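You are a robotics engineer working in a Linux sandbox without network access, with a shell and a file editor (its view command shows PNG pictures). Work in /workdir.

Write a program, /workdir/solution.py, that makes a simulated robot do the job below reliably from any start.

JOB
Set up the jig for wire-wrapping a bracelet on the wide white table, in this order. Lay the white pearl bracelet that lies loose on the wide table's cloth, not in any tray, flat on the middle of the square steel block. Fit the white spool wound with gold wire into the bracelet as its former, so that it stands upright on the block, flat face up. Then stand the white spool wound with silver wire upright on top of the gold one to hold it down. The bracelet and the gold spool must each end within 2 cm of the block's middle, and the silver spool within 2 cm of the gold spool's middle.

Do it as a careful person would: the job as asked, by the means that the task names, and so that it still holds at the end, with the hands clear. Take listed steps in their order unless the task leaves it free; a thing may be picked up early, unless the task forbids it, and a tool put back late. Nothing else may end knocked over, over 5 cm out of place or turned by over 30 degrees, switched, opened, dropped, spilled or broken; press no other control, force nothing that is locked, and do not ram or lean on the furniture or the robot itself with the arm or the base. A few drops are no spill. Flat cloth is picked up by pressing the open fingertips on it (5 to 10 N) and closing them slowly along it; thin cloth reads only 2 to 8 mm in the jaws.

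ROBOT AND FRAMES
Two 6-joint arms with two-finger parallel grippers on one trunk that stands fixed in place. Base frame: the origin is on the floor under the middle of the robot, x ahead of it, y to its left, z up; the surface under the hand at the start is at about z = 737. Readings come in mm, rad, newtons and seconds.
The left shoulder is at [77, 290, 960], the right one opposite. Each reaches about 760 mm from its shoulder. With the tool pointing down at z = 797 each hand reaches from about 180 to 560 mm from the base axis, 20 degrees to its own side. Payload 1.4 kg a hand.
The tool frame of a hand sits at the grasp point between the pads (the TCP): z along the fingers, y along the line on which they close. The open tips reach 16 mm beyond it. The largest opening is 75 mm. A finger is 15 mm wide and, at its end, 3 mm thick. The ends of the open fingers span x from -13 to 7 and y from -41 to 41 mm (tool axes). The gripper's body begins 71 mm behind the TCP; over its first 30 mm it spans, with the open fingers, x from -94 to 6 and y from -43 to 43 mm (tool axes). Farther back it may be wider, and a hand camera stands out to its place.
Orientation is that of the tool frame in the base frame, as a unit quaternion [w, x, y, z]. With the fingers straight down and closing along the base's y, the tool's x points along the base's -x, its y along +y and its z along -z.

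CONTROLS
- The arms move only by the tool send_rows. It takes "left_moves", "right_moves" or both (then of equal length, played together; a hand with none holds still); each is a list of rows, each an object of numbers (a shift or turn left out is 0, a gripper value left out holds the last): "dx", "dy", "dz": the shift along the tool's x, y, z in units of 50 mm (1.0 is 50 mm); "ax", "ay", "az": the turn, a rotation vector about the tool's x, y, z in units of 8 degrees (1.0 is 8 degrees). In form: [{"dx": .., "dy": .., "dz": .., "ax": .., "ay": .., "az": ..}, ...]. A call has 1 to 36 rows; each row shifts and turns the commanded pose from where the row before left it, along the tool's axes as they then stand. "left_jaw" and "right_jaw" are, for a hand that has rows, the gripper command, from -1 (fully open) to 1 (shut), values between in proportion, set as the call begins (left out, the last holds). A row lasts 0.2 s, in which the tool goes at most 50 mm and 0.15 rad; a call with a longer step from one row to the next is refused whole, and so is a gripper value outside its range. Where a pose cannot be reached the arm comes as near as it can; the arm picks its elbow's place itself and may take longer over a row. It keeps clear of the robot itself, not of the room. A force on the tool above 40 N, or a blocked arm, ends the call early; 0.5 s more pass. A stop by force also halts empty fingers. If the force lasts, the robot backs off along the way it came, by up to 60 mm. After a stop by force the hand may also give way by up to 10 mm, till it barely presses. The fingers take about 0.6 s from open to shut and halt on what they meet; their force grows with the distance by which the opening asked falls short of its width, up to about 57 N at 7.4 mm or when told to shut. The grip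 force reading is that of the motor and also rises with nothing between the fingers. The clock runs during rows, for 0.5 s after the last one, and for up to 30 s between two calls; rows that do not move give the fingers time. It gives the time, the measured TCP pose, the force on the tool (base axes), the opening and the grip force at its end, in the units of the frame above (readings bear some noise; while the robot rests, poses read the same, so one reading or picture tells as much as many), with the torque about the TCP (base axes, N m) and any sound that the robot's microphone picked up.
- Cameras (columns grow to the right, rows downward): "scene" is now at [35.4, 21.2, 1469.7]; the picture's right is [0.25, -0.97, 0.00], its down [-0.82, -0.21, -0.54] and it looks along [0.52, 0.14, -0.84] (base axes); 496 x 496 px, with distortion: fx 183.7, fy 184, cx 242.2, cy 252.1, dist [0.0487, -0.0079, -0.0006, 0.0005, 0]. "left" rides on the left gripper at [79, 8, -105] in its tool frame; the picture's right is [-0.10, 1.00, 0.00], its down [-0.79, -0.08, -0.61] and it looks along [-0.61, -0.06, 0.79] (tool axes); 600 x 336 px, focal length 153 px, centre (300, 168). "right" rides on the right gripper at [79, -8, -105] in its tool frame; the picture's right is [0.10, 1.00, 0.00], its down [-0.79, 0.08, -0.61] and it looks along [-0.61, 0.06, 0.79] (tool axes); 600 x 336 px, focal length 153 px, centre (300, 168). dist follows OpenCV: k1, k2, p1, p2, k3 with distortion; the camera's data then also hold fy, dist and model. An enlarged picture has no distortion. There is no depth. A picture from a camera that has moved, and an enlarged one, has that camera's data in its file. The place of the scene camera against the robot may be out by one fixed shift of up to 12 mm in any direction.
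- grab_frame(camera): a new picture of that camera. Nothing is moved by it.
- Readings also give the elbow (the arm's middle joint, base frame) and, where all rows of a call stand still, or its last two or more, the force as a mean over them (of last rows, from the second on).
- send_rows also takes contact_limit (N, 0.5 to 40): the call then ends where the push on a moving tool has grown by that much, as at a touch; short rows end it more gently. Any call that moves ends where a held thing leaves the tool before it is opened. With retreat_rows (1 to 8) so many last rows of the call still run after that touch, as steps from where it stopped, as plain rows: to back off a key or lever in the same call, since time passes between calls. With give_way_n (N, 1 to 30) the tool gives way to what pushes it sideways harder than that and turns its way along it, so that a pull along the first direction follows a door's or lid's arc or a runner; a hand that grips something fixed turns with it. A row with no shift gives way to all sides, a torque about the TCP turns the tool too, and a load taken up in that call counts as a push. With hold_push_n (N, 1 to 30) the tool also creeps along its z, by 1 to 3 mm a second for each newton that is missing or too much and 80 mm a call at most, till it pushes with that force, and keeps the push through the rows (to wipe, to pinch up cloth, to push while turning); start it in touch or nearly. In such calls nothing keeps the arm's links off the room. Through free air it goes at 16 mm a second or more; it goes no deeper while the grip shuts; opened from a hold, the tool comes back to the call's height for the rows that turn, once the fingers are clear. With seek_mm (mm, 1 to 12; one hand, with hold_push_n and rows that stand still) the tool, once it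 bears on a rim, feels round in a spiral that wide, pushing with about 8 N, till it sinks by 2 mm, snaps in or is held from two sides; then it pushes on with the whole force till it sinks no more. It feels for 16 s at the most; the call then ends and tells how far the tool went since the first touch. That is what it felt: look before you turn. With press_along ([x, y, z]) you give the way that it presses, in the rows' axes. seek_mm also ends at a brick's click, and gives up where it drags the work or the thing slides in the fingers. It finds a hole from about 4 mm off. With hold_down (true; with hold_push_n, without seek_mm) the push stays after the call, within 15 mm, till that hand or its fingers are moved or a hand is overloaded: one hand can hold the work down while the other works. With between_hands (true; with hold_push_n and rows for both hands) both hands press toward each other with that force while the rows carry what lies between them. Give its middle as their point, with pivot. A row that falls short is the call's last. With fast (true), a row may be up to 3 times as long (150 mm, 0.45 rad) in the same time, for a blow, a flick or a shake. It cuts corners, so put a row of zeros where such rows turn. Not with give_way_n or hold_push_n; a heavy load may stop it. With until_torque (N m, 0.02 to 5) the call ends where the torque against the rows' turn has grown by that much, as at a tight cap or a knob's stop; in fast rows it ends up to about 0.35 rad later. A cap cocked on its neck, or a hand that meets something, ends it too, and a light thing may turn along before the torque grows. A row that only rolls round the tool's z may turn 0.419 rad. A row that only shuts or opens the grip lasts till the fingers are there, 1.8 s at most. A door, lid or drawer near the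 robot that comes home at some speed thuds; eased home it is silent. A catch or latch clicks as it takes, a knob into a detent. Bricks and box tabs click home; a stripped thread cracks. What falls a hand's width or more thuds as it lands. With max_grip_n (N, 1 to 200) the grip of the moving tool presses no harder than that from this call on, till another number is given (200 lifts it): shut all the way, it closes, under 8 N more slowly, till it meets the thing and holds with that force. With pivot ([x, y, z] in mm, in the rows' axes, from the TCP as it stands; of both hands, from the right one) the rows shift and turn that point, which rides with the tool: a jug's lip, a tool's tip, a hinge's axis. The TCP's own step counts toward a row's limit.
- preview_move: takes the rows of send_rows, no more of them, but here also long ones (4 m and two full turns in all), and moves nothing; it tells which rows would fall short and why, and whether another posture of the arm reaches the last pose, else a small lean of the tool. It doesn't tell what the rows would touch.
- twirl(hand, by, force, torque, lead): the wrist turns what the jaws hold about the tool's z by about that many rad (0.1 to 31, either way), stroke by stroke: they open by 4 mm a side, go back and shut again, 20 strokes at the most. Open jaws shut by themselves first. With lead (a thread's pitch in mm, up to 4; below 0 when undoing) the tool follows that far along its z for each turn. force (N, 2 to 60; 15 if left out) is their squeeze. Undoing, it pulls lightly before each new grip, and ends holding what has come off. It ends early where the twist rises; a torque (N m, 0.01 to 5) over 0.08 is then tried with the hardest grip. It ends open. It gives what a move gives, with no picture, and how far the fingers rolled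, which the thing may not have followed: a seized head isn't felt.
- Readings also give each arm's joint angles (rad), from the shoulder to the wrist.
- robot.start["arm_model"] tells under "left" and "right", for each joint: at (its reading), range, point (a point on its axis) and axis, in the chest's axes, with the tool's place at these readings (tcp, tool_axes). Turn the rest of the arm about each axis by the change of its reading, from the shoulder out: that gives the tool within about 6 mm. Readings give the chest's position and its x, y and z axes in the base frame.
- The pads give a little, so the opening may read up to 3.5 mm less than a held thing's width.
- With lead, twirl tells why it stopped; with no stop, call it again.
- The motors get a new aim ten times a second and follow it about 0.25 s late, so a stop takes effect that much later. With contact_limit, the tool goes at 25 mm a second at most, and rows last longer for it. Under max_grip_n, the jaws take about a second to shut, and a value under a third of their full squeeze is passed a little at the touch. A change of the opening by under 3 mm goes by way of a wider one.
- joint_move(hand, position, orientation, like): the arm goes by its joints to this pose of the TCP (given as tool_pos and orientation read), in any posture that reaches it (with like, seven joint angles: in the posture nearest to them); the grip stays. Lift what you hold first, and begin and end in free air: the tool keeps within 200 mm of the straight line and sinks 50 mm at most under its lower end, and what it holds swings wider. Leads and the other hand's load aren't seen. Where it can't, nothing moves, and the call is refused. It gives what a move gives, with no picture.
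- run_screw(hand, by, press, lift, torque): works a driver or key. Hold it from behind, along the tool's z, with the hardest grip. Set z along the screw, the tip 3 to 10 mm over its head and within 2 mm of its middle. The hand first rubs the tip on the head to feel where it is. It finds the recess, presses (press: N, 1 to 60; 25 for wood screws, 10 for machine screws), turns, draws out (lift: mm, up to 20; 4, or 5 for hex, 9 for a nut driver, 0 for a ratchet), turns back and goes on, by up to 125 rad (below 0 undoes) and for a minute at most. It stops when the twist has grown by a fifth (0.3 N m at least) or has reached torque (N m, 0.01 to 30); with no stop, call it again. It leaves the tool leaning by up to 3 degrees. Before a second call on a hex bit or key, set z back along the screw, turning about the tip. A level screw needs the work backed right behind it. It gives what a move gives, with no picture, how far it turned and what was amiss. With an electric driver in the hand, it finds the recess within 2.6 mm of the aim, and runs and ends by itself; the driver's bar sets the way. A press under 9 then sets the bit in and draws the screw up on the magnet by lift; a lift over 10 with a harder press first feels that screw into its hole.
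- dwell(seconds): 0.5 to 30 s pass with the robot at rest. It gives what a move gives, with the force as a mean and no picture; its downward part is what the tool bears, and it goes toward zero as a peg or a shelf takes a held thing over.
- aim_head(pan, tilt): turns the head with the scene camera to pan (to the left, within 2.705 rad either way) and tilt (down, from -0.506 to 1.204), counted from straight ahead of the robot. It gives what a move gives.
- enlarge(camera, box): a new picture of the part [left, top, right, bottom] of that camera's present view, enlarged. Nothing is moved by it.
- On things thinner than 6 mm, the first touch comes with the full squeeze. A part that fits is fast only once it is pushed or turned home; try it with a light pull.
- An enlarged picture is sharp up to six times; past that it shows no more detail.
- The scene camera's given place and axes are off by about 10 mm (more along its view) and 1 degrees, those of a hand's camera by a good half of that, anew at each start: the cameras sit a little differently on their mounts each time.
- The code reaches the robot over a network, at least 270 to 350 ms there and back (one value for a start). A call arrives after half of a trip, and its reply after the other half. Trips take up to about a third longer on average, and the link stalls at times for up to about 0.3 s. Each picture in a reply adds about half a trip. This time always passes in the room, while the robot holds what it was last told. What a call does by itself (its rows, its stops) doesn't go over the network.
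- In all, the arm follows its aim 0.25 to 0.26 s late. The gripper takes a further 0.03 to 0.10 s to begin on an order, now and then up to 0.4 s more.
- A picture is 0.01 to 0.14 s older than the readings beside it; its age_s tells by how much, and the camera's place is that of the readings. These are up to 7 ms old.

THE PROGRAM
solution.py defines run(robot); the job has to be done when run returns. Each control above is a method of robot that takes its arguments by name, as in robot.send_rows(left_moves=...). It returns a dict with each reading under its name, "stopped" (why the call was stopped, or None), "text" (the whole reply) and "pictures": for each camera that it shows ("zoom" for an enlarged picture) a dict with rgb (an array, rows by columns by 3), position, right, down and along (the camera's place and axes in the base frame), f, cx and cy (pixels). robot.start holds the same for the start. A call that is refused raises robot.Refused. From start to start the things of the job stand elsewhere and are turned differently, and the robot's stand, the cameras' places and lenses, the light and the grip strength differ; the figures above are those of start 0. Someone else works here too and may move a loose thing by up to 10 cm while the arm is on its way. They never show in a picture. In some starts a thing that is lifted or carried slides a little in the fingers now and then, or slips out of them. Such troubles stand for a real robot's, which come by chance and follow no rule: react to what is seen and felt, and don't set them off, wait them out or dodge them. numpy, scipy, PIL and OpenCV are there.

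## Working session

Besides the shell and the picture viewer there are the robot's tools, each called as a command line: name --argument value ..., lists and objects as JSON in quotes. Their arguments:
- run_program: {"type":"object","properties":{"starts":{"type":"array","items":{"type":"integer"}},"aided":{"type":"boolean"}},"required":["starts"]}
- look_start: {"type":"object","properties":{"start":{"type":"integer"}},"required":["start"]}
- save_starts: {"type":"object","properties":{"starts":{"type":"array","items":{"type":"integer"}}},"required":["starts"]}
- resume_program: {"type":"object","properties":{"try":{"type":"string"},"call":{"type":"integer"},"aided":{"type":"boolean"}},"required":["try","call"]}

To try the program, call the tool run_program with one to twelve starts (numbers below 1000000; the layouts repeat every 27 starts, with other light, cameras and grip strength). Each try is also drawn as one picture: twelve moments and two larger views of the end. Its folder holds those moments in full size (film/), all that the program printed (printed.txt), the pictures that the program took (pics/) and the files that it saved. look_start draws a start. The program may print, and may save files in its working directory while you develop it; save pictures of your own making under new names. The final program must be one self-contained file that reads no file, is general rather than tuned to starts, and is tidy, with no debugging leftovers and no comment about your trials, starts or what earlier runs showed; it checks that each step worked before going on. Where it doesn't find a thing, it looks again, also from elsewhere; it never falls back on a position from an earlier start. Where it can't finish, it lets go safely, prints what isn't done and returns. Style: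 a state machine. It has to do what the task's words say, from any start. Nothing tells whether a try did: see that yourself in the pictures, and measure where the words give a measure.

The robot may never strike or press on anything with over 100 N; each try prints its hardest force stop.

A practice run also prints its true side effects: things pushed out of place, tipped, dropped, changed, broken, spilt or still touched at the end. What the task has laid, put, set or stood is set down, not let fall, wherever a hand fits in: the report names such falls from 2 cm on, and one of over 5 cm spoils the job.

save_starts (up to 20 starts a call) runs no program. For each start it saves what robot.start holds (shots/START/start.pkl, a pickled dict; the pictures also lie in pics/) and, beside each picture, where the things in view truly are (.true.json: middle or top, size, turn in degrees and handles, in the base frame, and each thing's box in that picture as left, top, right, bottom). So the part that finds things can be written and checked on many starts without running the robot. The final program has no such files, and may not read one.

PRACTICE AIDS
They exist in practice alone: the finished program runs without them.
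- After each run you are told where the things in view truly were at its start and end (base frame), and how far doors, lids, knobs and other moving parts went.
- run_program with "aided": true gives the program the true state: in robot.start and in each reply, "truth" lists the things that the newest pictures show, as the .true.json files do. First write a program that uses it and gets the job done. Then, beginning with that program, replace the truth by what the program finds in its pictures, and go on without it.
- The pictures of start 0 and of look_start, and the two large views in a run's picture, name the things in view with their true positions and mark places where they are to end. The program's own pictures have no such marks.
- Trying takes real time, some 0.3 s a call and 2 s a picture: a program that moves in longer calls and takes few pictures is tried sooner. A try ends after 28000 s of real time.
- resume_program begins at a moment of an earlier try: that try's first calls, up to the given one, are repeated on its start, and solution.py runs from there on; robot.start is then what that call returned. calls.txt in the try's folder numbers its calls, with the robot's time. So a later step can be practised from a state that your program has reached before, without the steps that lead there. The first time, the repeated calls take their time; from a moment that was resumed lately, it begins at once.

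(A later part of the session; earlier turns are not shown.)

```bash
cd /workdir; cat src/d_hand.py src/e_plan.py
```

```text
# ---------------------------------------------------------------- one arm with its hand and camera

FULL_OPENING = 75.0
WRIST = np.array([-44.0, 0.0, -166.3])   # where the last two joint axes cross, in the tool frame
WRIST_LINK = 74.0                        # from there back to the wrist's pitch axis
SHOULDER_OFFSET = 20.0                   # from the shoulder's upright axis to its pitch axis
EASY_SPAN, FULL_SPAN = 500.0, 513.0      # shoulder to wrist: planned for, and the most to be used
EASY_ROLL = 1.88
SINKING_LAG = 1.0                        # the tool sinks once its command lies this far below it
BEARING, PRESSING = 3.0, 10.0            # loads at which it may bear on something, and surely does


class Setback(Exception):
    """A step did not work out."""


def tool_axes(heading, tilt, up=UP):
    """The fingers point down, leaning by tilt toward the heading, and close along a level line."""
    return (turn(tipping(UP, up)) @ turn(UP * heading) @ turn([0, -tilt, 0])
            @ np.diag([-1.0, 1.0, -1.0]))


def rows_between(start, end, step):
    """Equal rows, in the units of send_rows, from one commanded pose to another."""
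    spin = turn_vector(start.R.T @ end.R)
    count = int(max(1, np.ceil(length(end.p - start.p) / step), np.ceil(length(spin) / 0.1)))
    rows = []
    for i in range(count):
        shift = (end.p - start.p) / count @ start.R @ turn(spin * i / count)
        values = np.r_[shift / 50, np.degrees(spin / count) / 8]
        rows.append(dict(zip(("dx", "dy", "dz", "ax", "ay", "az"), map(float, values))))
    return rows


class Hand:
    def __init__(self, robot, side):
        self.robot, self.side = robot, side
        model = robot.start["arm_model"][side]
        self.shoulder = np.add(robot.start["chest position"],
                               [*model["point"][0][:2], model["point"][1][2]])
        self.home = Pose(self.shoulder + [270, np.sign(self.shoulder[1]) * 100, 40], tool_axes(0, 0))
        self.read(robot.start)
        self.command, self.command_known = self.pose, True
        self.posture = list(robot.start[side + "_joint angles"])
        self.free_lags = deque(maxlen=3)
        self.plain_picture = robot.start["pictures"][side]
        self.told_mount = self.pose.inverse() @ camera_pose(self.plain_picture)
        self.mount = self.told_mount
        self.calibrated = False
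        self.up = UP           # the true upright, in the frame of this arm's readings
        self.table = TABLE_Z   # the table's height in that frame

    def read(self, reply):
        w, x, y, z = reply[self.side + "_orientation"]
        self.pose = Pose(reply[self.side + "_tool_pos"], Rotation.from_quat([x, y, z, w]).as_matrix())
        self.opening = reply[self.side + "_grip_width"]

    def from_true(self, pose):
        """A true pose as this arm's readings would give it."""
        return pose.turned(tipping(UP, self.up), pose.p).shifted(UP * (self.table - TABLE_Z))

    def to_true(self, pose):
        return pose.turned(tipping(self.up, UP), pose.p).shifted(UP * (TABLE_Z - self.table))

    # reach

    def heading(self, point):
        return np.arctan2(point[1] - self.shoulder[1], point[0] - self.shoulder[0])

    def inward(self, point):
        return unit(flat(self.shoulder - point))

    def dipped(self, point, dip):
        """The axis of a thing at a point that leans toward the shoulder by an angle."""
        return unit(self.up + dip * self.inward(point))

    def wrist(self, pose):
        """For a tool pose: the wrist's pitch axis as a point, the arm's heading and the wrist's roll."""
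        crossing = pose.outward(WRIST)
        outward = unit(flat(crossing - self.shoulder))
        ahead, upward = unit(np.array([pose.axis @ outward, pose.axis[2]]))
        across = (ahead * UP - upward * outward) @ pose.R
        return (crossing - WRIST_LINK * (ahead * outward + upward * UP), outward,
                np.arctan2(across[1], -across[0]))

    def span(self, pose):
        """How far the arm must stretch from shoulder to wrist for a tool pose."""
        point, outward, _ = self.wrist(pose)
        return length(point - self.shoulder - SHOULDER_OFFSET * outward)

    def overreach(self, pose):
        """By about how many mm a tool pose lies beyond what the arm does with ease."""
        roll = self.wrist(pose)[2]
        return max(0.0, self.span(pose) - EASY_SPAN) + 200 * max(0.0, abs(roll) - EASY_ROLL)

    def drawn_in(self, pose, span=EASY_SPAN):
        """The pose, moved toward the robot as far as the arm's length asks."""
        inward = self.inward(pose.p)
        for _ in range(200):
            if self.span(pose) <= span:
                break
            pose = pose.shifted(2 * inward)
        return pose

    # motion

    def move(self, *poses, step=30.0, **options):
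        """Commands the tool through these poses and lets it come to rest."""
        rows, last, height = [], self.command, self.pose.p[2]
        for pose in poses:
            rows += rows_between(last, pose, step)
            last = pose
        rows.append({"dx": 0.0})
        for first in range(0, len(rows), 36):
            reply = self.robot.send_rows(**{self.side + "_moves": rows[first:first + 36]}, **options)
            self.read(reply)
            if reply["stopped"] or "out of reach" in reply["text"]:
                self.command, self.command_known = self.pose, False
                raise Setback(f"the {self.side} arm stopped: {reply['stopped'] or 'out of reach'}")
        self.command = last
        if height - self.pose.p[2] > 1.5:
            self.free_lags.append(self.lag())

    def set_opening(self, opening, force=200):
        jaw = float(np.clip(1 - 2 * opening / FULL_OPENING, -1, 1))
        self.move(self.command, self.command, self.command,
                  max_grip_n=force, **{self.side + "_jaw": jaw})

    def rise(self, height):
        """Goes straight up till the tool is at that height."""
        if self.pose.p[2] < height:
            raised = Pose([*self.command.p[:2], height], self.command.R)
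            self.move(self.drawn_in(raised, FULL_SPAN - 3), step=15.0)

    def go_home(self):
        if length(self.command.p - self.home.p) > 1:
            self.rise(TABLE_Z + 130)
            self.move(self.home, step=40.0)
        if not self.command_known:
            self.command_known = True
            x, y, z, w = map(float, Rotation.from_matrix(self.home.R).as_quat())
            self.read(self.robot.joint_move(hand=self.side, position=self.home.p.tolist(),
                                            orientation=[w, x, y, z], like=self.posture))

    # Fine moves. The joints stick whenever they turn back, so each way is left to a single joint:
    # down to the shoulder, left and right to the base, in and out to the wrist's pitch.

    def slope(self, point):
        """By how much the wrist's pitch lowers a point of the tool frame for each mm inward."""
        pivot, outward, _ = self.wrist(self.pose)
        lever = self.pose.outward(point) - pivot
        return lever @ outward / -lever[2]

    def nudge(self, point, by=np.zeros(3), down=0.0):
        """Shifts a point of the tool frame by a level vector, and lowers it."""
        pivot, outward, _ = self.wrist(self.command)
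        across, place = np.cross(UP, outward), self.command.outward(point)
        reach = (place - self.shoulder) @ outward
        if down > 0:
            down += max(0.0, SINKING_LAG - self.lag())
        self.move(self.command.turned(by @ outward / (place - pivot)[2] * across, pivot)
                  .turned(down / reach * across, self.shoulder + SHOULDER_OFFSET * outward)
                  .turned(by @ across / reach * UP, self.shoulder), step=4.0)

    def lag(self):
        """How far the tool is above its command."""
        return self.pose.p[2] - self.command.p[2]

    def load(self):
        """By how much the lag has grown over what it lately was while the tool sank freely."""
        return self.lag() - max([SINKING_LAG, *self.free_lags])

    def relax(self):
        """Takes the strain out of the joints, so that the tool does not spring when it comes free."""
        self.move(self.pose)

    def steer(self, point, goal, within):
        """Brings a point of the tool frame down to a goal or a few mm below, by the readings."""
        outward = -self.inward(goal)
        drift = (self.shoulder - goal)[2] / length(flat(self.shoulder - goal))
        for _ in range(9):
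            wanted = goal - self.pose.outward(point)
            excess = self.slope(point) * (wanted @ outward) - wanted[2]
            down = max(1.2, excess - 1.5) if excess > 0 and self.load() < PRESSING else 0.0
            if not down and length(flat(wanted)) < within:
                return
            self.nudge(point, flat(wanted) + drift * max(0.0, down - 1.2) * outward, down)

    # sight

    def look(self, point, radius, mask_fingers=True):
        """An enlarged view round a point; it also renews the tool's pose."""
        box = box_round(self.plain_picture, self.pose @ self.mount, point, radius)
        view = View(self.robot.enlarge(camera=self.side, box=box)["pictures"]["zoom"])
        self.pose = view.camera @ self.told_mount.inverse()
        view.camera = self.pose @ self.mount
        if mask_fingers:
            for finger in Fingers(self.opening).both:
                view.blank(self.pose.outward(finger), 1.5)
        return view

    def calibrate(self):
        """Finds where the camera truly sits against the open fingers."""
        view = self.look(self.pose.outward(np.array([0.0, 0.0, 8.0])), 42.0, mask_fingers=False)
        fits = [fit(view, Fingers(self.opening), self.pose.shifted(depth * view.camera.axis),
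                    10.0, np.full(3, 0.004), reaches=(10, 7, 5, 3, 2, 1, 0.8, 0.8))
                for depth in (-14, 0, 14)]
        best = best_of(fits)
        if best.quality > 0.55:
            self.mount = best.pose.inverse() @ view.camera
            self.calibrated = True


# ---------------------------------------------------------------- the things and where they are

# The part of the table that the hands can reach, in four tiles: their middles and half sizes.
TILES = np.array([[x, y, TABLE_Z] for x in (355.0, 625.0) for y in (-140.0, 140.0)])
TILE_EXTENT = (145.0, 170.0)

# How a kind of thing is held: the height on the thing and the possible distances from its middle
# at which the pads go, how far along the fingers it then lies, the least and the best tilt of the
# fingers, the opening to come down with and the heights of that descent's stages, the openings
# that mean it is held, and the squeeze.
Grip = namedtuple("Grip", "height sides depth least_tilt best_tilt opening stages held force")
BRACELET_GRIP = Grip(4.0, (-33.0, 33.0), 12.6, -0.35, -0.07, 26.0, (20.0, 11.0, -0.5), (3.0, 12.0), 20)
SPOOL_GRIP = Grip(25.0, (0.0,), 6.5, 0.07, 0.21, FULL_OPENING, (18.0, 1.5), (44.0, 60.0), 20)


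class Thing:
    def __init__(self, name, shape, grip=None, seat=None, seat_level=0.0, dip=0.0):
        self.name, self.shape, self.grip = name, shape, grip
        self.seat = seat              # the thing that it is to be centred on
        self.seat_level = seat_level  # height of its underside over the table once it is there
        self.dip = dip                # how far it leans toward the robot as it is put there
        self.level = 0.0              # that height at present
        self.seen = None              # its pose, as the scene camera would give it
        self.by_scene = False         # that pose came from the scene camera itself
        self.placed = False
        self.disturbed = False        # it may lie aslant, or on something
        self.lost = True              # it was not where it was last looked for
        self.misses = 0               # how often in a row a hand has looked for it in vain


class Layout:
    """What is known of the things on the table."""

    def __init__(self):
        self.block = Thing("steel block", Block())
        self.bracelet = Thing("bracelet", Bracelet(), BRACELET_GRIP, self.block, Block.height)
        self.gold = Thing("gold spool", Spool(True), SPOOL_GRIP, self.bracelet, Block.height, dip=0.15)
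        self.silver = Thing("silver spool", Spool(False), SPOOL_GRIP, self.bracelet,
                            Block.height + Spool.height)
        self.steps = [self.bracelet, self.gold, self.silver]
        self.things = [self.block] + self.steps
        self.scene_errors = []   # where hands found things, less where the scene camera put them
        self.doubtful = False    # the stack may have been knocked since it was last measured

    def scene_error(self):
        return np.median(self.scene_errors, axis=0) if self.scene_errors else np.zeros(3)

    def pose(self, thing):
        return Pose(flat(thing.seen.p + self.scene_error()) + UP * (TABLE_Z + thing.level), thing.seen.R)

    def note(self, thing, pose):
        thing.seen, thing.by_scene, thing.lost = Pose(pose.p - self.scene_error(), pose.R), False, False

    def note_from_scene(self, thing, pose):
        thing.seen, thing.by_scene, thing.lost, thing.level = pose, not thing.disturbed, False, 0.0
        if thing.disturbed:
            thing.level = self.ground(thing)

    def ground(self, thing):
        """How high over the table a thing comes to rest where it is."""
        return float(self.relief(thing, 0.0)(self.pose(thing).p[None])[0])

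    def stack(self):
        return [self.block] + [step for step in self.steps if step.placed]

    def pending(self):
        return [step for step in self.steps if not step.placed]

    def undo(self, thing):
        """Counts a thing of the stack, and all that rests on it, as still to be placed."""
        stack = self.stack()
        for step in stack[max(1, stack.index(thing)):]:
            step.placed, step.disturbed = False, True

    def to_survey(self):
        """The things that are lost, or lie loose on the table and so may have been moved."""
        loose = self.pending() + ([] if self.bracelet.placed else [self.block])
        return [thing for thing in self.things if thing.lost or (thing in loose and not thing.disturbed)]

    def in_the_way(self):
        """The highest thing that lies on the block or on the thing whose turn it is, or None."""
        def apart(one, other):
            return length(flat(self.pose(one).p - self.pose(other).p))
        first, *later = self.pending()
        return max((thing for thing in later
                    if thing.disturbed and (apart(thing, self.block) < 72 or apart(thing, first) < 57)),
                   key=lambda thing: thing.level, default=None)

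    def note_first_sight(self, thing, pose):
        """Takes note of a thing that a hand has found, and of the stack if the thing is part of it.

        Unless the thing has moved, this also tells the scene camera's error.
        """
        shift = flat(pose.p - self.pose(thing).p)
        stack = self.stack() if thing in self.stack() else []
        poses = {other: self.pose(other).shifted(shift) for other in stack} | {thing: pose}
        if thing.by_scene and length(shift) < (20 if len(self.scene_errors) > 1 else 45):
            self.scene_errors.append(flat(pose.p - thing.seen.p))
        for other, place in poses.items():
            self.note(other, place)

    def fault(self, poses):
        """The lowest thing of the stack that, by these measured poses, is not as the job asks."""
        most_aside = {self.bracelet: 16.0 if len(poses) > 2 else 12.0, self.gold: 4.0, self.silver: 12.0}
        for thing in self.stack():
            if thing in poses and not poses[thing]:
                return thing
            if thing in poses and thing.seat:
                on_seat = poses[thing.seat].inverse() @ poses[thing]
                above = on_seat.p[2] - (thing.seat_level - thing.seat.level)
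                if (length(flat(on_seat.p)) > most_aside[thing] or abs(above) > 5.0
                        or angle(on_seat.axis, UP) > 0.085):
                    return thing
        return None

    def relief(self, without, margin):
        """A function that tells how high the other things rise over the table at or near points."""
        others = [(other.shape, self.pose(other)) for other in self.things if other is not without]

        def heights(points):
            return np.max([shape.spans(pose.inward(flat(points) + UP * pose.p[2]), margin)
                           * (pose.p[2] - TABLE_Z + shape.height) for shape, pose in others], axis=0)
        return heights

    def free_spot(self, thing):
        """A roomy place on the bare table for a thing, near to both hands."""
        others = [(other.shape, self.pose(other).p) for other in self.things if other is not thing]
        nearest = min(self.pose(other).p[0] for other in self.things)
        grid = [np.array([x, y, TABLE_Z]) for x in np.arange(min(nearest, 440), 580, 15.0)
                for y in np.arange(-150, 151, 15.0)]

        def merit(spot):
            room = min(length(flat(spot - place)) - shape.radius for shape, place in others)
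            return min(room, 75) - 0.15 * np.hypot(spot[0], abs(spot[1]) + 300)
        return max(grid, key=merit)


# ---------------------------------------------------------------- how a thing is taken

SWINGS = np.radians([0, -25, 25, -50, 50, -75, 75, -90, 90, -98, 98, -106, 106, -114, 114])
TWIST_RANGE = 0.33   # a thing that is put down leaning is also turned by up to this, either way


class Stance:
    """A hand at a thing: its fingers tilted, swung from the arm's heading, and to one side."""

    def __init__(self, hand, grip, tilt, swing, side):
        self.hand, self.grip, self.tilt, self.swing, self.side = hand, grip, tilt, swing, side
        along = np.clip(1 + 9 * tilt, -2.5, 4.3) if side else -1.0
        self.pad = np.array([along, 0.0, grip.depth])   # where the thing lies on the pads

    def pose(self, place):
        """The tool's pose at a thing that has this pose."""
        R = tool_axes(self.hand.heading(place.p) + self.swing, self.tilt, place.axis)
        return Pose(place.p + self.grip.height * place.axis + self.side * R[:, 1] - R @ self.pad, R)


class Planner:
    """Weighs tool poses at a thing by the arm's reach and the room round the hand."""

    def __init__(self, layout, thing):
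        self.grip = thing.grip
        self.heights = layout.relief(thing, 7.0)
        self.bulk, self.room = Fingers(thing.grip.opening).bulk()

    def strain(self, hand, pose):
        """By about how many mm a tool pose lacks reach or room."""
        points = hand.to_true(pose).outward(self.bulk)
        crowding = np.max(TABLE_Z + self.heights(points) + self.room - points[:, 2])
        return hand.overreach(pose.shifted(UP * 15)) + max(0.0, crowding)

    def best(self, hand, source, goal, dip, swings):
        """The cost and the stance of the easiest way to move the thing between two poses."""
        source, goal = hand.from_true(source), hand.from_true(goal).with_axis(hand.dipped(goal.p, dip))
        grip, best = self.grip, (np.inf, None)
        options = [(abs(tilt - grip.best_tilt) + 0.03 * abs(swing), tilt, swing, side)
                   for tilt in np.arange(grip.least_tilt, 0.92, 0.035)
                   for swing in swings for side in grip.sides]
        for cost, *manner in sorted(options):
            if cost > best[0]:
                break
            stance = Stance(hand, grip, *manner)
            for place in (goal, source):
                if cost < best[0]:
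                    cost += 0.05 * self.strain(hand, stance.pose(place))
            if dip and cost < best[0]:
                twisted = [stance.pose(goal).turned(way * TWIST_RANGE * goal.axis, goal.p) for way in (-1, 1)]
                cost += 0.05 * max(map(hand.overreach, twisted))
            if cost < best[0]:
                best = cost, stance
        return best
```

```bash
cd /workdir; cat src/f_job.py
```

```text
# ---------------------------------------------------------------- the job

HAND_DEPTHS = (0.88, 0.94, 1.0, 1.06, 1.12)   # a thing's possible distance, as a share of the guess
NEAR_DEPTHS = (0.95, 1.0, 1.05)
ASLANT = leaning(0.42, 8)                     # axes of a thing that leans on the block's edge
CARRY_CLEARANCE = 14.0
# The gold spool's low edge comes in this far beyond the bracelet's near side and meets it at most
# this high. It is then turned by these steps, while its lean is eased to this.
HOOK_RUN, HOOK_HEIGHT, EASING_DIP = 5.0, 6.3, 0.08
TWISTS = TWIST_RANGE / 5 * np.array([0] + [-1] * 6 + [1] * 12 + [-1] * 6)
# That draws the bracelet toward the robot, so it is laid a little beyond the block's middle, and
# slid back with the spool if it ends farther from there than this.
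HOOK_ALLOWANCE, MOST_STRAY = np.array([5.0, 0.0, 0.0]), 10.0
MOST_ROUNDS, MOST_SETBACKS, MOST_HOOK_TRIES = 40, 16, 6


class Job:
    """The state machine. Each state is a method that returns the next state.

    survey, choose, approach, descend, grasp, lift, carry, align, lower, release and inspect follow
    each other once for each thing. For the gold spool, hook, ease_in and centre take the place of
    lower. A state that fails leads to recover.
    """

    def __init__(self, robot):
        self.robot = robot
        self.failures = (Setback, robot.Refused)
        self.hands = [Hand(robot, "left"), Hand(robot, "right")]
        self.layout = Layout()
        self.rounds = self.setbacks = self.hook_tries = 0
        self.thing = None        # the thing being moved
        self.stance = None       # how it is taken
        self.spot = None         # a place where it is set down, if it does not go to its seat
        self.target = None       # pose of what the hand is steering to, in its readings' frame
        self.in_hand = None      # pose of the held thing in the tool frame

    def run(self):
        state = self.survey
        while state:
            try:
                state = state()
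            except self.failures as setback:
                print(f"{state.__name__}: {setback}")
                self.setbacks += 1
                state = self.recover if self.setbacks < MOST_SETBACKS + 3 else self.let_go

    @property
    def hand(self):
        return self.stance.hand

    # ---- finding the things on the table

    def survey(self):
        layout = self.layout
        if not layout.pending() or self.setbacks >= MOST_SETBACKS:
            return self.finish
        for hand in self.hands:
            hand.go_home()
        self.robot.aim_head(pan=0.0, tilt=1.0)
        picture = self.robot.grab_frame(camera="scene")["pictures"]["scene"]
        views = []
        for tile in TILES:
            box = box_round(picture, camera_pose(picture), tile, 230.0)
            views.append(View(self.robot.enlarge(camera="scene", box=box)["pictures"]["zoom"]))
        for thing in layout.to_survey():
            fits = [find(view, thing.shape, tile, TILE_EXTENT, [UP], spread=(15, 15, 1), lean=0.01)
                    for view, tile in zip(views, TILES)]
            if thing.disturbed:
                last = flat(thing.seen.p) + UP * TABLE_Z
                view = views[np.argmin(np.linalg.norm(TILES - last, axis=1))]
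                fits.append(find(view, thing.shape, last, 80.0, ASLANT, spread=(15, 15, 1), lean=0.2))
            found = best_of(fits)
            if found and thing.misses < 2:
                layout.note_from_scene(thing, found.pose)
            elif not thing.seen or layout.in_the_way() in (None, thing):
                self.scan(thing)
        return self.choose

    def scan(self, thing):
        """Looks for a thing with the hands' cameras, from above each part of the table."""
        thing.misses = 0
        for tile in TILES:
            hand = min(self.hands, key=lambda hand: length(hand.shoulder - tile))
            hand.move(hand.drawn_in(Pose(tile + [-50, 0, 180], tool_axes(0.0, 0.25))), step=40.0)
            found = find(hand.look(tile, 200.0), thing.shape, tile, TILE_EXTENT, [hand.up], HAND_DEPTHS)
            hand.go_home()
            if found:
                self.layout.note(thing, hand.to_true(found.pose))
                return
        raise Setback(f"the {thing.name} is not to be found")

    # ---- choosing what to move, where to and how

    def goal(self):
        if self.spot is not None:
            return Pose(self.spot)
        return Pose(flat(self.layout.pose(self.thing.seat).p) + UP * (TABLE_Z + self.thing.seat_level))

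    def dip(self):
        return self.thing.dip if self.spot is None else 0.0

    def easiest(self, hands, source, goal, dip, swings=SWINGS):
        planner = Planner(self.layout, self.thing)
        return min((planner.best(hand, source, goal, dip, swings) for hand in hands), key=lambda way: way[0])

    def choose(self):
        """Takes the next step's thing to its seat, by way of a free spot if no hand reaches both."""
        layout = self.layout
        self.rounds += 1
        if self.rounds > MOST_ROUNDS or self.setbacks >= MOST_SETBACKS:
            return self.finish
        hindrance = layout.in_the_way()
        self.thing, self.spot = hindrance or layout.pending()[0], None
        source, spot = layout.pose(self.thing), Pose(layout.free_spot(self.thing))
        cost, self.stance = self.easiest(self.hands, source, self.goal(), self.dip())
        if hindrance or cost > 0.5:
            first, stance = self.easiest(self.hands, source, spot, 0.0)
            second = self.easiest(self.hands, spot, self.goal(), self.dip())[0]
            if hindrance or max(first, second) < cost - 0.1:
                self.spot, self.stance = spot.p, stance
        return self.approach

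    # ---- measuring things with a hand's camera

    def search(self, thing):
        """Finds a thing from where the hand is, and takes note of it."""
        hand, layout = self.hand, self.layout
        place = hand.from_true(layout.pose(thing))
        spools = [other for other in layout.stack()[2:] if thing is layout.bracelet]
        covers = [(other.shape, hand.from_true(layout.pose(other))) for other in spools]
        for extent in (45.0, 140.0):
            view = hand.look(place.p + UP * thing.shape.face / 2, extent + thing.shape.radius / 2)
            if self.in_hand:
                view.blank_thing(self.thing.shape, self.held())
            if thing.disturbed:
                found = find(view, thing.shape, place.p, extent, [hand.up, place.axis] + ASLANT,
                             (0.76, 0.82) + HAND_DEPTHS + (1.18,), lean=0.2)
            else:
                found = find(view, thing.shape, place.p, extent, [hand.up], HAND_DEPTHS, covers=covers)
            if found:
                self.learn_from(thing, found.pose)
                layout.note_first_sight(thing, hand.to_true(found.pose))
                thing.misses = 0
                return found.pose
        thing.lost = True
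        thing.misses += 1
        raise Setback(f"the {hand.side} hand does not see the {thing.name}")

    def learn_from(self, thing, pose):
        """A thing that lies as it should tells the table's height and the upright."""
        hand = self.hand
        if thing.disturbed:
            thing.level = max(0.0, pose.p[2] - hand.table)
        else:
            hand.table, hand.up = pose.p[2] - thing.level, unit(hand.up + 2 * pose.axis)

    def track(self, view, thing, covers=()):
        """Renews the pose of the target, which should be about where it was."""
        pose = self.target
        found = (refit(view, thing.shape, pose, 6.0, 0.03, covers)
                 or find(view, thing.shape, pose.p, 25.0, [pose.axis], NEAR_DEPTHS, covers=covers))
        if not found:
            raise Setback(f"the {thing.name} is no longer where it was seen")
        self.learn_from(thing, found.pose)
        self.target = found.pose

    def see_target(self):
        middle = self.target.p + self.target.axis * self.thing.shape.height / 2
        self.track(self.hand.look(middle, 48.0), self.thing)

    def held(self):
        return self.hand.pose @ self.in_hand

    def see_held(self, view=None, covers=()):
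        shape, pose = self.thing.shape, self.held()
        view = view or self.hand.look(pose.p + pose.axis * shape.height / 2, 50.0)
        found = fit(view, shape, pose, 4.0, 0.08, covers)
        if not is_clear(view, shape, found):
            found = find(view, shape, pose.p, 20.0, [pose.axis] + ASLANT, NEAR_DEPTHS, lean=0.2) or found
        if found.quality < min(shape.least_quality):
            raise Setback(f"the {self.thing.name} is not seen in the hand")
        self.in_hand = self.hand.pose.inverse() @ found.pose

    def see_both(self):
        """Renews the poses of the held thing and its seat from one picture."""
        thing, seat = self.thing, self.thing.seat
        middle = (self.held().p + self.target.p) / 2 + UP * thing.shape.height / 3
        view = self.hand.look(middle, seat.shape.radius + length(self.held().p - self.target.p) / 2 + 3)
        self.see_held(view, [(seat.shape, self.target)] if seat is self.layout.bracelet else [])
        inside = [(spool.shape, self.target) for spool in self.layout.stack()[2:]]
        self.track(view, seat, [(thing.shape, self.held())] + inside)
        self.layout.note(seat, self.hand.to_true(self.target))

    # ---- taking a thing

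    def hover(self, pose):
        """Brings the open hand to a pose over the table, with the other one out of its way."""
        hand = self.hand
        for other in self.hands:
            if other is not hand:
                other.go_home()
        if abs(hand.wrist(pose)[2] - hand.wrist(hand.pose)[2]) > 2.4:
            hand.go_home()
        hand.rise(hand.table + 100)
        hand.move(hand.drawn_in(pose), step=40.0, **{hand.side + "_jaw": -1.0})
        if not hand.calibrated:
            hand.calibrate()

    def approach(self):
        hand, thing, layout = self.hand, self.thing, self.layout
        expected = layout.pose(thing)
        self.hover(self.stance.pose(hand.from_true(expected)).shifted(UP * 90))
        self.target = self.search(thing)
        if length(layout.pose(thing).p - expected.p) > 45:
            return self.choose
        swings = SWINGS[np.abs(SWINGS - self.stance.swing) < 0.5]
        self.stance = self.easiest([hand], layout.pose(thing), self.goal(), self.dip(), swings)[1]
        return self.descend

    def descend(self):
        hand, thing, stance = self.hand, self.thing, self.stance
        pose = stance.pose(self.target)
        hand.move(hand.drawn_in(pose.shifted(UP * 80)), hand.drawn_in(pose.shifted(UP * 35), FULL_SPAN - 5),
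                  **{hand.side + "_jaw": 1 - 2 * thing.grip.opening / FULL_OPENING})
        self.see_target()
        hand.move(hand.drawn_in(hand.command.turned(turn_vector(stance.pose(self.target).R @ hand.pose.R.T),
                                                    hand.pose.p), FULL_SPAN - 2))
        for height in thing.grip.stages:
            hand.steer(stance.pad, stance.pose(self.target).outward(stance.pad) + height * hand.up, 1.5)
            self.see_target()
        return self.grasp

    def grasp(self):
        hand, thing, grip = self.hand, self.thing, self.thing.grip
        self.layout.note(thing, hand.to_true(self.target))
        self.in_hand = hand.pose.inverse() @ self.target
        hand.set_opening(0.0, grip.force)
        if not self.is_holding():
            raise Setback(f"the fingers missed the {thing.name}")
        self.see_held()
        self.hook_tries = 0
        return self.lift

    def is_holding(self):
        least, most = self.thing.grip.held
        return least < self.hand.opening < most

    # ---- carrying it

    def holding_pose(self, place):
        """The tool's pose that holds the thing ready to go down, its underside centred on a place."""
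        hand, held = self.hand, self.held()
        pose = hand.pose.turned(tipping(held.axis, hand.up), held.p)
        facing = np.arctan2(-pose.R[0, 1], pose.R[1, 1])
        pose = pose.turned(hand.up * (hand.heading(place) + self.stance.swing - facing), held.p)
        return pose.turned(tipping(hand.up, hand.dipped(place, self.dip())), held.p).shifted(place - held.p)

    def droop(self):
        """How far the held thing's lowest edge is below the middle of its underside."""
        return self.thing.shape.radius * np.sin(angle(self.held().axis, self.hand.up))

    def hoist(self, height):
        """Raises the held thing till its lowest edge is about that far over the table."""
        hand = self.hand
        for _ in range(3):
            lacking = hand.table + height - self.held().p[2] + self.droop()
            if lacking > 4:
                hand.move(hand.drawn_in(hand.command.shifted(UP * lacking), FULL_SPAN - 3), step=10.0)

    def ferry(self, goal):
        """Takes the held thing to over a place, no higher than what it has to pass."""
        hand, start = self.hand, self.held().p
        path = start + np.linspace(0, 1, 30)[:, None] * flat(goal - start)
        relief = self.layout.relief(self.thing, self.thing.shape.radius + 25)(path)
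        heights = CARRY_CLEARANCE + np.maximum.accumulate(np.maximum(relief, Spool.height))
        for height in np.unique(heights):
            self.hoist(height)
            end = flat(path[heights == height][-1]) + UP * (hand.table + height + 4)
            hand.move(hand.drawn_in(self.holding_pose(end), FULL_SPAN - 5), step=20.0)

    def lift(self):
        self.hoist(max(self.thing.level, Spool.height) + CARRY_CLEARANCE)
        self.see_held()
        return self.carry if self.spot is None else self.put_aside

    def carry(self):
        hand, seat = self.hand, self.thing.seat
        for _ in range(3):
            self.ferry(self.goal().p)
            self.see_held()
            self.target = self.search(seat)
            if hand.overreach(self.holding_pose(self.seat_point() + UP * 10)) > 25:
                raise Setback(f"the {seat.name} is out of reach with this grip")
            if length(flat(self.target.p - self.held().p)) < 25:
                break
        return self.align

    # ---- putting it down

    def seat_point(self):
        """Where the middle of the held thing's underside is to go."""
        thing, target = self.thing, self.target
        if self.spot is not None:
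            return target.p
        if thing is self.layout.bracelet:
            target = target.shifted(HOOK_ALLOWANCE)
        return target.p + target.axis * (thing.seat_level - thing.seat.level)

    def offset(self):
        """From the seat to the held thing's underside: sideways as a vector, and the height."""
        offset = self.held().p - self.seat_point()
        height = offset @ self.target.axis
        return offset - height * self.target.axis, height

    def align(self):
        """Brings the held thing to just over its seat, at the lean with which it goes down."""
        hand, thing = self.hand, self.thing
        self.see_both()
        run = HOOK_RUN if thing.dip else 0.0
        beyond = -run * hand.inward(self.target.p)
        lean = tipping(self.held().axis, hand.dipped(self.target.p, thing.dip))
        aside, above = self.offset()
        pose = hand.command.turned(lean, self.held().p).shifted(beyond - aside + UP * min(0, 22 - above))
        hand.move(hand.drawn_in(pose, FULL_SPAN - 2), step=10.0)
        for extra in (7.0, 0.0, 0.0) if thing.dip else (7.0, 1.0):
            self.see_both()
            height = HOOK_HEIGHT + self.droop() + run * hand.slope(self.in_hand.p) + extra
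            hand.steer(self.in_hand.p, self.seat_point() + beyond + height * hand.up, 1.0 if run else 2.0)
        return self.hook if thing.dip else self.lower

    def touch_down(self):
        """Sinks till the held thing bears on what is under it."""
        hand = self.hand
        for _ in range(14):
            hand.nudge(self.in_hand.p, down=2.5)
            gap = self.offset()[1] - self.droop()
            if hand.load() > (BEARING if gap < 1.0 else PRESSING):
                break

    def lower(self):
        self.see_both()
        self.touch_down()
        return self.release

    def hook(self):
        """The spool's low edge catches inside the bracelet and draws it along, which centres the two."""
        hand = self.hand
        self.see_both()
        start, inward = self.target.p, hand.inward(self.target.p)
        for pull in (3.0 * inward - self.offset()[0], 2.0 * inward, 2.0 * inward, 2.0 * inward):
            hand.nudge(self.in_hand.p, pull)
            self.see_both()
            if self.offset()[0] @ inward > 2.0:
                return self.unhook
            if (self.target.p - start) @ inward > 1.0:
                break
        return self.ease_in

    def ease_in(self):
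        """The fit is snug: the spool bears lightly and is turned to and fro till it slips in."""
        hand = self.hand
        inward, draw = hand.inward(self.target.p), 0.0
        for count, twist in enumerate(TWISTS):
            held, before = self.held(), self.target.p
            righting = tipping(held.axis, hand.dipped(held.p, EASING_DIP))
            pose = hand.command.turned(twist * held.axis + 0.3 * righting, held.p)
            if twist and hand.overreach(pose) < FULL_SPAN - EASY_SPAN - 1:
                hand.move(pose)
            for _ in range(6):
                down = 2.0 if hand.load() < BEARING - 1.5 + 0.2 * count else 0.0
                if down or draw:
                    hand.nudge(self.in_hand.p, (draw + 0.2 * down) * inward, down)
                draw = 0.0
            self.see_both()
            aside, above = self.offset()
            if above + self.droop() < Bracelet.height - 1.8:
                return self.centre
            if aside @ inward > 2.5:
                break
            draw = 0.8 if (self.target.p - before) @ inward < 0.5 else 0.0
        return self.unhook

    def centre(self):
        """Sets the spool down in the bracelet, and slides the two to the block's middle if need be."""
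        hand, layout = self.hand, self.layout
        for slides_left in (2, 1, 0):
            self.touch_down()
            self.see_both()
            aside, above = self.offset()
            if above + max(self.droop(), 3.0) > Bracelet.height - 1.0 or length(aside) > 5.0:
                return self.unhook
            wanted = flat(hand.from_true(layout.pose(layout.block)).p - self.target.p)
            if length(wanted) < MOST_STRAY or not slides_left:
                return self.release
            before = self.held().p
            hand.move(hand.drawn_in(hand.command.shifted(wanted), FULL_SPAN - 2), step=3.0)
            self.target = self.target.shifted(flat(self.held().p - before))

    def unhook(self):
        self.hook_tries += 1
        if self.hook_tries >= MOST_HOOK_TRIES:
            raise Setback("the gold spool does not go into the bracelet")
        self.hand.relax()
        self.hoist(self.thing.seat_level + 18)
        return self.align

    def put_aside(self):
        hand = self.hand
        self.ferry(self.spot)
        self.target = hand.from_true(Pose(self.spot))
        hand.steer(self.in_hand.p, self.target.p + (12 + self.droop()) * hand.up, 3.0)
        self.touch_down()
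        return self.release

    def release(self):
        hand, thing = self.hand, self.thing
        hand.relax()
        self.layout.note(thing, hand.to_true(self.held().with_axis(hand.up)))
        hand.set_opening(thing.grip.opening)
        self.in_hand = None
        thing.placed = self.spot is None
        self.layout.doubtful |= thing.placed
        thing.level = thing.seat_level if thing.placed else self.spot[2] - TABLE_Z
        thing.disturbed = not thing.placed and thing.level > 3
        hand.rise(hand.pose.p[2] + 55)
        return self.inspect if thing.placed else self.revisit

    # ---- checking the stack

    def measure_stack(self):
        """The poses of the block, the bracelet and the top spool; None for one that is not seen."""
        hand, layout = self.hand, self.layout
        stack = layout.stack()
        guesses = {thing: hand.from_true(layout.pose(thing)) for thing in stack}
        view = hand.look(guesses[layout.bracelet].p + UP * 8, 80.0)
        poses = {}
        for thing in stack[2:][-1:] + [layout.bracelet, layout.block]:
            shape, guess = thing.shape, guesses[thing]
            covers = [(other.shape, guesses[other]) for other in stack[1:] if other is not thing]
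            found = best_of([refit(view, shape, guess, 6.0, 0.15, covers),
                             find(view, shape, guess.p, 25.0, [hand.up], NEAR_DEPTHS, 10.0, 0.15, covers)])
            poses[thing] = found and found.pose
            guesses[thing] = poses[thing] or guess
        return poses

    def inspect(self):
        """Measures the stack, again from farther back if it seems amiss, and undoes what is amiss."""
        hand, layout = self.hand, self.layout
        poses = self.measure_stack()
        if layout.fault(poses):
            hand.move(hand.drawn_in(hand.command.shifted(25 * hand.inward(hand.pose.p) + 20 * UP)))
            poses = self.measure_stack()
        fault, layout.doubtful = layout.fault(poses), False
        for thing, pose in poses.items():
            if pose:
                layout.note(thing, hand.to_true(pose))
        if not fault:
            return self.survey
        print(f"inspect: the {fault.name} is not as it should be")
        self.setbacks += 1
        layout.undo(fault)
        for thing, pose in poses.items():
            thing.lost = not pose and not thing.placed
        return self.survey

    def revisit(self):
        """Brings the empty hand over the stack, which may have been disturbed."""
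        layout, hand = self.layout, self.hand
        if not layout.bracelet.placed or not (layout.doubtful or layout.bracelet.lost):
            return self.survey
        top = hand.from_true(layout.pose(layout.stack()[-1]))
        self.hover(Pose(top.p + UP * 80, tool_axes(hand.heading(top.p), 0.45)))
        return self.inspect

    # ---- when a step has failed

    def recover(self):
        """Puts back what is still held, or looks where it has got to."""
        if not self.stance:
            return self.survey
        hand, thing, layout = self.hand, self.thing, self.layout
        hand.relax()
        if not self.in_hand:
            return self.revisit
        layout.doubtful = True
        if self.is_holding():
            self.spot = layout.pose(thing).p
            return self.put_aside
        layout.note(thing, hand.to_true(self.held().with_axis(hand.up)))
        thing.level = layout.ground(thing)
        self.in_hand, thing.disturbed = None, True
        hand.set_opening(thing.grip.opening)
        hand.rise(hand.table + 100)
        with suppress(Setback):
            self.search(thing)
        return self.revisit

    def let_go(self):
        """The last resort: sets down what is held just where it is."""
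        if self.in_hand:
            with suppress(*self.failures):
                for _ in range(40):
                    if self.hand.load() < PRESSING:
                        self.hand.nudge(self.in_hand.p, down=4.0)
            with suppress(*self.failures):
                self.hand.set_opening(self.thing.grip.opening)
        return self.finish

    def finish(self):
        for hand in self.hands:
            with suppress(*self.failures):
                hand.go_home()
        names = [thing.name for thing in self.layout.pending()]
        print("Not done: placing the " + ", the ".join(names) + "." if names else "The jig is set up.")


def run(robot):
    Job(robot).run()
```

```bash
cd /workdir; cat src/z_dev.py; cat build.sh; cat ed1.py; cat t_held.py; cat show.py; cat tr.py sm.py; ls runs | tail -30; nproc; free -g
```

```text
# ================= development recorder
import pickle as _pickle, traceback as _tb
np.set_printoptions(precision=1, suppress=True, linewidth=200)
_LOG, _TXT = [], []
def _say(*a): _TXT.append(' '.join(str(x) for x in a))
class _Rec:
    def __init__(s, r): s._r = r; s.start = r.start; s.Refused = r.Refused; s.n = 0
    def __getattr__(s, name):
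        f = getattr(s._r, name)
        def call(**k):
            r = f(**k); s.n += 1; _LOG.append(dict(n=s.n, call=name, args=k, r=r, fits=[]))
            return r
        return call
_move = Hand.move
def _m(self, *p, **k):
    b = self.pose.p
    try: _move(self, *p, **k)
    finally:
        r = _LOG[-1]['r']
        _say(f"   {_LOG[-1]['n']} mv {self.side[0]} t{r['t']} p", self.pose.p, 'd', self.pose.p - b, 'lag', self.pose.p - self.command.p, 'F', r[self.side + '_force'], 'w', self.opening, r[self.side + '_gripper_force'], f'span {self.span(self.command):.0f}', r['stopped'] or '', [l for l in r['text'].split('\n') if 'sound' in l or 'hear' in l] or '')
Hand.move = _m
_fit = fit
def fit(view, shape, guess, *a, **k):
    f = _fit(view, shape, guess, *a, **k)
    e = [e for e in _LOG if e['call'] == 'enlarge'][-1]
    e['cam'] = (view.camera.p, view.camera.R)
    e['fits'].append((type(shape).__name__, getattr(shape, 'golden', None) is True, f.pose.p, f.pose.R, f.quality, f.seen, guess.p, guess.R))
    return f
def _wrap(name, after=None):
    g = getattr(Job, name)
    def w(self, *a, **k):
        if not after: _say('==', name, self.thing.name if self.thing else '')
        r = g(self, *a, **k)
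        if after: after(self, r, *a)
        return r
    w.__name__ = name; setattr(Job, name, w)
def _lean(a, b): return np.degrees(tipping(a, b))[:2]
def _q():
    e = [e for e in _LOG if e['call'] == 'enlarge'][-1]
    return f"{e['n']} " + ' '.join(f'{f[0][:2]}{f[4]:.2f}/{f[5]:.1f}' for f in e['fits'][-5:])
for _n in 'survey approach descend grasp lift carry align hook ease_in centre unhook lower put_aside release recover revisit inspect finish let_go'.split():
    if hasattr(Job, _n): _wrap(_n)
_wrap('choose', lambda s, r: s.thing and _say('choose', s.thing.name, s.hand.side, 'tilt', round(np.degrees(s.stance.tilt)), 'swing', round(np.degrees(s.stance.swing)), s.stance.side, 'spot', s.spot, [s.layout.pose(t).p[:2] for t in s.layout.things], s.layout.scene_error()))
_wrap('search', lambda s, r, t, *a: _say('  search', t.name, r.p, 'lean', _lean(UP, r.axis), _q(), 'mount', s.hand.mount.p - s.hand.told_mount.p))
_wrap('track', lambda s, r, v, t, *a: _say('  track', t.name, s.target.p, 'lean', _lean(UP, s.target.axis), _q()))
_wrap('see_held', lambda s, r, *a: _say('  held', s.in_hand.p, 'lean', _lean(s.hand.up, s.held().axis), _q()))
_wrap('see_both', lambda s, r, *a: _rel(s, 'G' if s.thing.dip else 'OFF'))
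def _stack(s, poses):
    t = ' '.join(f"{th.name[:5]} " + (f"{(poses[th.seat].inverse() @ p).p - UP * (th.seat_level - th.seat.level)} {np.degrees(angle(p.axis, poses[th.seat].axis)):.1f}" if p and th.seat and poses[th.seat] else ('ok' if p else 'NONE')) for th, p in poses.items())
    e = [e for e in _LOG if e['call'] == 'enlarge'][-1]; b = {}
    for f in e['fits']: b[f[0][:2]] = max(b.get(f[0][:2], 0), f[4])
    _say('  REL', t, e['n'], ' '.join(f'{k}{v:.2f}' for k, v in b.items()))
_wrap('measure_stack', _stack)
_nfs = Layout.note_from_scene
def _n2(s, t, p):
    _nfs(s, t, p); e = [e for e in _LOG if e['call'] == 'enlarge'][-1]
    q = sorted([(f[4], length(flat(f[2] - p.p))) for f in e['fits'] if f[0] == type(t.shape).__name__ and f[1] == (getattr(t.shape, 'golden', None) is True)], reverse=True)
    _say('  scene', t.name, p.p[:2], f"q {max([a for a, d in q if d < 15] + [0]):.2f} other {max([a for a, d in q if d >= 15] + [0]):.2f}")
Layout.note_from_scene = _n2
_print = print
def print(*a):
    _say('!!', *a); _print(*a)
def run(robot):
    _pickle.dump(robot.start, open('start.pkl', 'wb'))
    try: Job(_Rec(robot)).run()
    except Exception: print(_tb.format_exc())
    _dump()
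def _dump():
    open('trace.txt', 'w').write('\n'.join(_TXT) + '\n')
    for e in _LOG:
        for p in e['r'].get('pictures', {}).values(): p['rgb'] = cv2.imencode('.png', p['rgb'])[1]
    _pickle.dump(_LOG, open('log.pkl', 'wb'))
def _truth():
    e = [e for e in _LOG if e['call'] == 'enlarge'][-1]; T = e['r'].get('truth')
    if not T: return None
    T = T['things'] if isinstance(T, dict) else T
    ring = [t for t in T if t['name'] == 'pearl bracelet']; sp = [t for t in T if t['name'] == 'wire spool']
    if not ring or not sp: return None
    r = np.array(ring[0]['centre']); s = min(sp, key=lambda t: length(np.array(t['centre']) - r))
    return r, np.array(s['centre']), s['tilt'], ring[0]['tilt'], (s['yaw'] - ring[0]['yaw']) % 30, ring[0]['yaw']
def _rel(s, tag='INS'):
    inward = s.hand.inward(s.target.p); side = np.cross(UP, inward); aside, above = s.offset()
    lean = s.held().axis - s.target.axis; lag = s.hand.pose.p - s.hand.command.p
    txt = f"  {tag} out {-aside @ inward:.1f} lat {aside @ side:.1f} h {above:.1f} lean {np.degrees(lean @ inward):.1f} {np.degrees(lean @ side):.1f} lag {-lag @ inward:.0f} {lag @ side:.0f} {lag[2]:.0f} ring {-(s.target.p - s.hand.shoulder) @ inward:.1f}"
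    t = _truth() if tag == 'G' else None
    if t:
        d = t[1] - 13 * unit(UP + flat(lean)) - t[0] + 4 * UP
        txt += f" | T {-d @ inward:.1f} {d @ side:.1f} {d[2]:.0f} tilt {t[2]} {t[3]} rel {t[4]:.0f} ry {t[5]:.0f}"
    _say(txt)
#!/bin/bash
cd /workdir; cat src/[a-f]_*.py > core.py
if [ "$1" = final ]; then cp core.py solution.py; else cat core.py src/z_dev.py > solution.py; fi
def sub(path, a, b, count=1):
    s=open(path).read()
    assert s.count(a)>=1, (path,a)
    assert count!=1 or s.count(a)==1, ('many',path,a)
    open(path,'w').write(s.replace(a,b))
if __name__=='__main__':
  B,C,D,E,F=['src/'+n for n in('b_shapes.py','c_vision.py','d_hand.py','e_plan.py','f_job.py')]
  sub(B,"""falls (-1) outward (0: either way).
""","""falls (-1) outward (0: either way).
# least_quality is what a fit needs in order to count, from afar and from close by.
""")
  sub(C,"""    if found.quality < shape.least_quality or found.seen < 0.3:
""","""    least = np.interp(view.scale(found.pose.p), (1.3, 2.0), shape.least_quality)
    if found.quality < least or found.seen < 0.3:
""")
  sub(F,"""        found = (refit(view, shape, pose, 4.0, 0.08, covers)
                 or find(view, shape, pose.p, 20.0, [pose.axis] + ASLANT, NEAR_DEPTHS, lean=0.2))
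        if not found:
""","""        found = fit(view, shape, pose, 4.0, 0.08, covers)
        if not is_clear(view, shape, found):
            found = find(view, shape, pose.p, 20.0, [pose.axis] + ASLANT, NEAR_DEPTHS, lean=0.2) or found
        if found.quality < min(shape.least_quality):
""")
import sys,glob,re,os
from show import *
from scipy.spatial.transform import Rotation
def view_of(L,i,side):
    e=L[i]; v=View(pic_of(e)); told=v.camera; v.camera=Pose(*e['cam'])
    return v,told
for g in sys.argv[1:]:
  for run in sorted(glob.glob('runs/'+g)):
    L=load(run); st=pickle.load(open(run+'/start.pkl' if os.path.exists(run+'/start.pkl') else 'shots/'+run.split('start')[-1]+'/start.pkl','rb'))
    ns=[int(m.group(1)) for l in open(run+'/trace.txt') if 'held' in l for m in [re.search(r'\] (\d+) .*Br[0-9./]*$',l)] if m]
    for n in ns[:5]:
        i=n-1; e=L[i]; side=e['args']['camera']
        v,told=view_of(L,i,side)
        tool0=tool(st,side); mount=tool0.inverse()@camera_pose(st['pictures'][side]); T=told@mount.inverse()
        op=[x['r'][side+'_grip_width'] for x in L[:i] if side+'_grip_width' in x['r']][-1]
        for f in Fingers(op).both: v.blank(T.outward(f),1.5)
        f0=[f for f in e['fits'] if f[0]=='Bracelet'][0]; guess=Pose(f0[6],f0[7])
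        B=Bracelet(); t=time.time()
        a=fit(v,B,guess,4.0,0.08)
        b=fit(v,B,guess,6.0,0.2)
        b2=fit(v,B,a.pose,6.0,0.2)
        fits=[fit(v,B,g,15.,0.2) for ax in [guess.axis]+leaning(0.42,8) for g in candidates(v,B,guess.p,20.,ax,(0.95,1,1.05))]
        c=best_of(fits); t1=time.time()
        ds=[fit(v,B,guess.turned(0.2*al,guess.p),6.0,0.2) for al in circle(1.,0.,6)[1]]
        d=best_of(ds)
        def s(f): return f"{f.quality:.2f} {T.inward(f.pose.p)} {np.degrees(tipping(UP,f.pose.axis))[:2]}"
        print(run[5:],n,s(a),'|',f'{b.quality:.2f} {b2.quality:.2f}','|',s(c),'|',s(d),f'{t1-t:.1f} {time.time()-t1:.1f}')
# usage: show.py RUN cols scale n1 n2 ...   (call numbers of enlarge; 'all' for all)
import sys
from dbg import *
def load(run):
    L=pickle.load(open(run+'/log.pkl','rb'))
    return L
def pic_of(e):
    p=dict(list(e['r']['pictures'].values())[0]); p['rgb']=cv2.imdecode(p['rgb'],1); return p
SH=dict(Bracelet=lambda g:Bracelet(),Spool=lambda g:Spool(g),Block=lambda g:Block())
def image(e,overlay=True,last=2):
    p=pic_of(e)
    if e['call']!='enlarge': return label(p['rgb'][...,::-1].copy(),str(e['n']))
    v=View(p)
    if 'cam' in e: v.camera=Pose(*e['cam'])
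    best={}
    for f in e['fits']:
        if f[0] in SH and ((f[0],f[1]) not in best or f[4]>=best[f[0],f[1]][4]): best[f[0],f[1]]=f
    items=[(SH[f[0]](f[1]),Pose(f[2],f[3])) for f in best.values()] if overlay else []
    return label(draw(p,v,items),f"{e['n']} "+' '.join(f'{f[0][:2]}{f[4]:.2f}' for f in best.values()))
if __name__=='__main__':
    import glob
    run=glob.glob('runs/'+sys.argv[1])[0]; L=load(run)
    ov=True; a=sys.argv[4:]
    if a[0]=='raw': ov=False;a=a[1:]
    ns=[e['n'] for e in L if e['call']=='enlarge'] if a[0]=='all' else [int(x) for x in a]
    montage([image(e,ov) for e in L if e['n'] in ns],int(sys.argv[2]),'v/m.png',float(sys.argv[3]))
# usage: tr.py RUN from to [regex]   lines by call number
import sys,glob,re
run=glob.glob('runs/'+sys.argv[1])[0]; a,b=int(sys.argv[2]),int(sys.argv[3]); pat=sys.argv[4] if len(sys.argv)>4 else '.'
n=0
for l in open(run+'/trace.txt'):
    m=re.match(r'\s+(\d+) mv',l) or re.search(r'\] (\d+) [A-Z]',l)
    if m: n=int(m.group(1))
    if a<=n<=b and re.search(pat,l):
        l=re.sub(r'\s+',' ',l).replace('[ ','[').replace(' ]',']').replace('array','').strip()
        l=re.sub(r' t[\d.]+ ',' ',l); l=re.sub(r' span \d+','',l) if not re.search(r'span 5[01]',l) else l
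        l=l.replace('bracelet','ring').replace(' spool','').replace('steel ','')
        print(l[:200])
# usage: sm.py RUNGLOB [regex]  one compact summary per run
import sys,glob,re
for run in sorted(glob.glob('runs/'+sys.argv[1]),key=lambda r:int(r.split('start')[-1])):
    print('##',run[5:])
    for l in open(run+'/trace.txt'):
        if re.search(sys.argv[2] if len(sys.argv)>2 else 'REL|!!|unhook|^choose',l):
            l=re.sub(r'\s+',' ',l).replace('[ ','[').replace(' ]',']').replace('array','').strip()
            l=l.replace('bracelet','ring').replace(' spool','').replace('steel ok','').replace('brace','ring')
            if l.startswith('choose'): l=l.split(' [(')[0].replace(' spot None','')
            print(' ',l[:170])
009_start7
010_start0
010_start3
011_start5
012_start0
012_start3
013_start0
013_start3
014_start0
014_start3
014_start5
015_start0
015_start3
015_start5
015_start6
016_start5
017_start5
018_start3
019_start3
020_start5
021_start3
021_start5
022_start10
022_start11
022_start12
022_start13
022_start14
022_start15
022_start16
022_start9
2
               total        used        free      shared  buff/cache   available
Mem:               3           0           3           0           0           3
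Swap:              0           0           0
```

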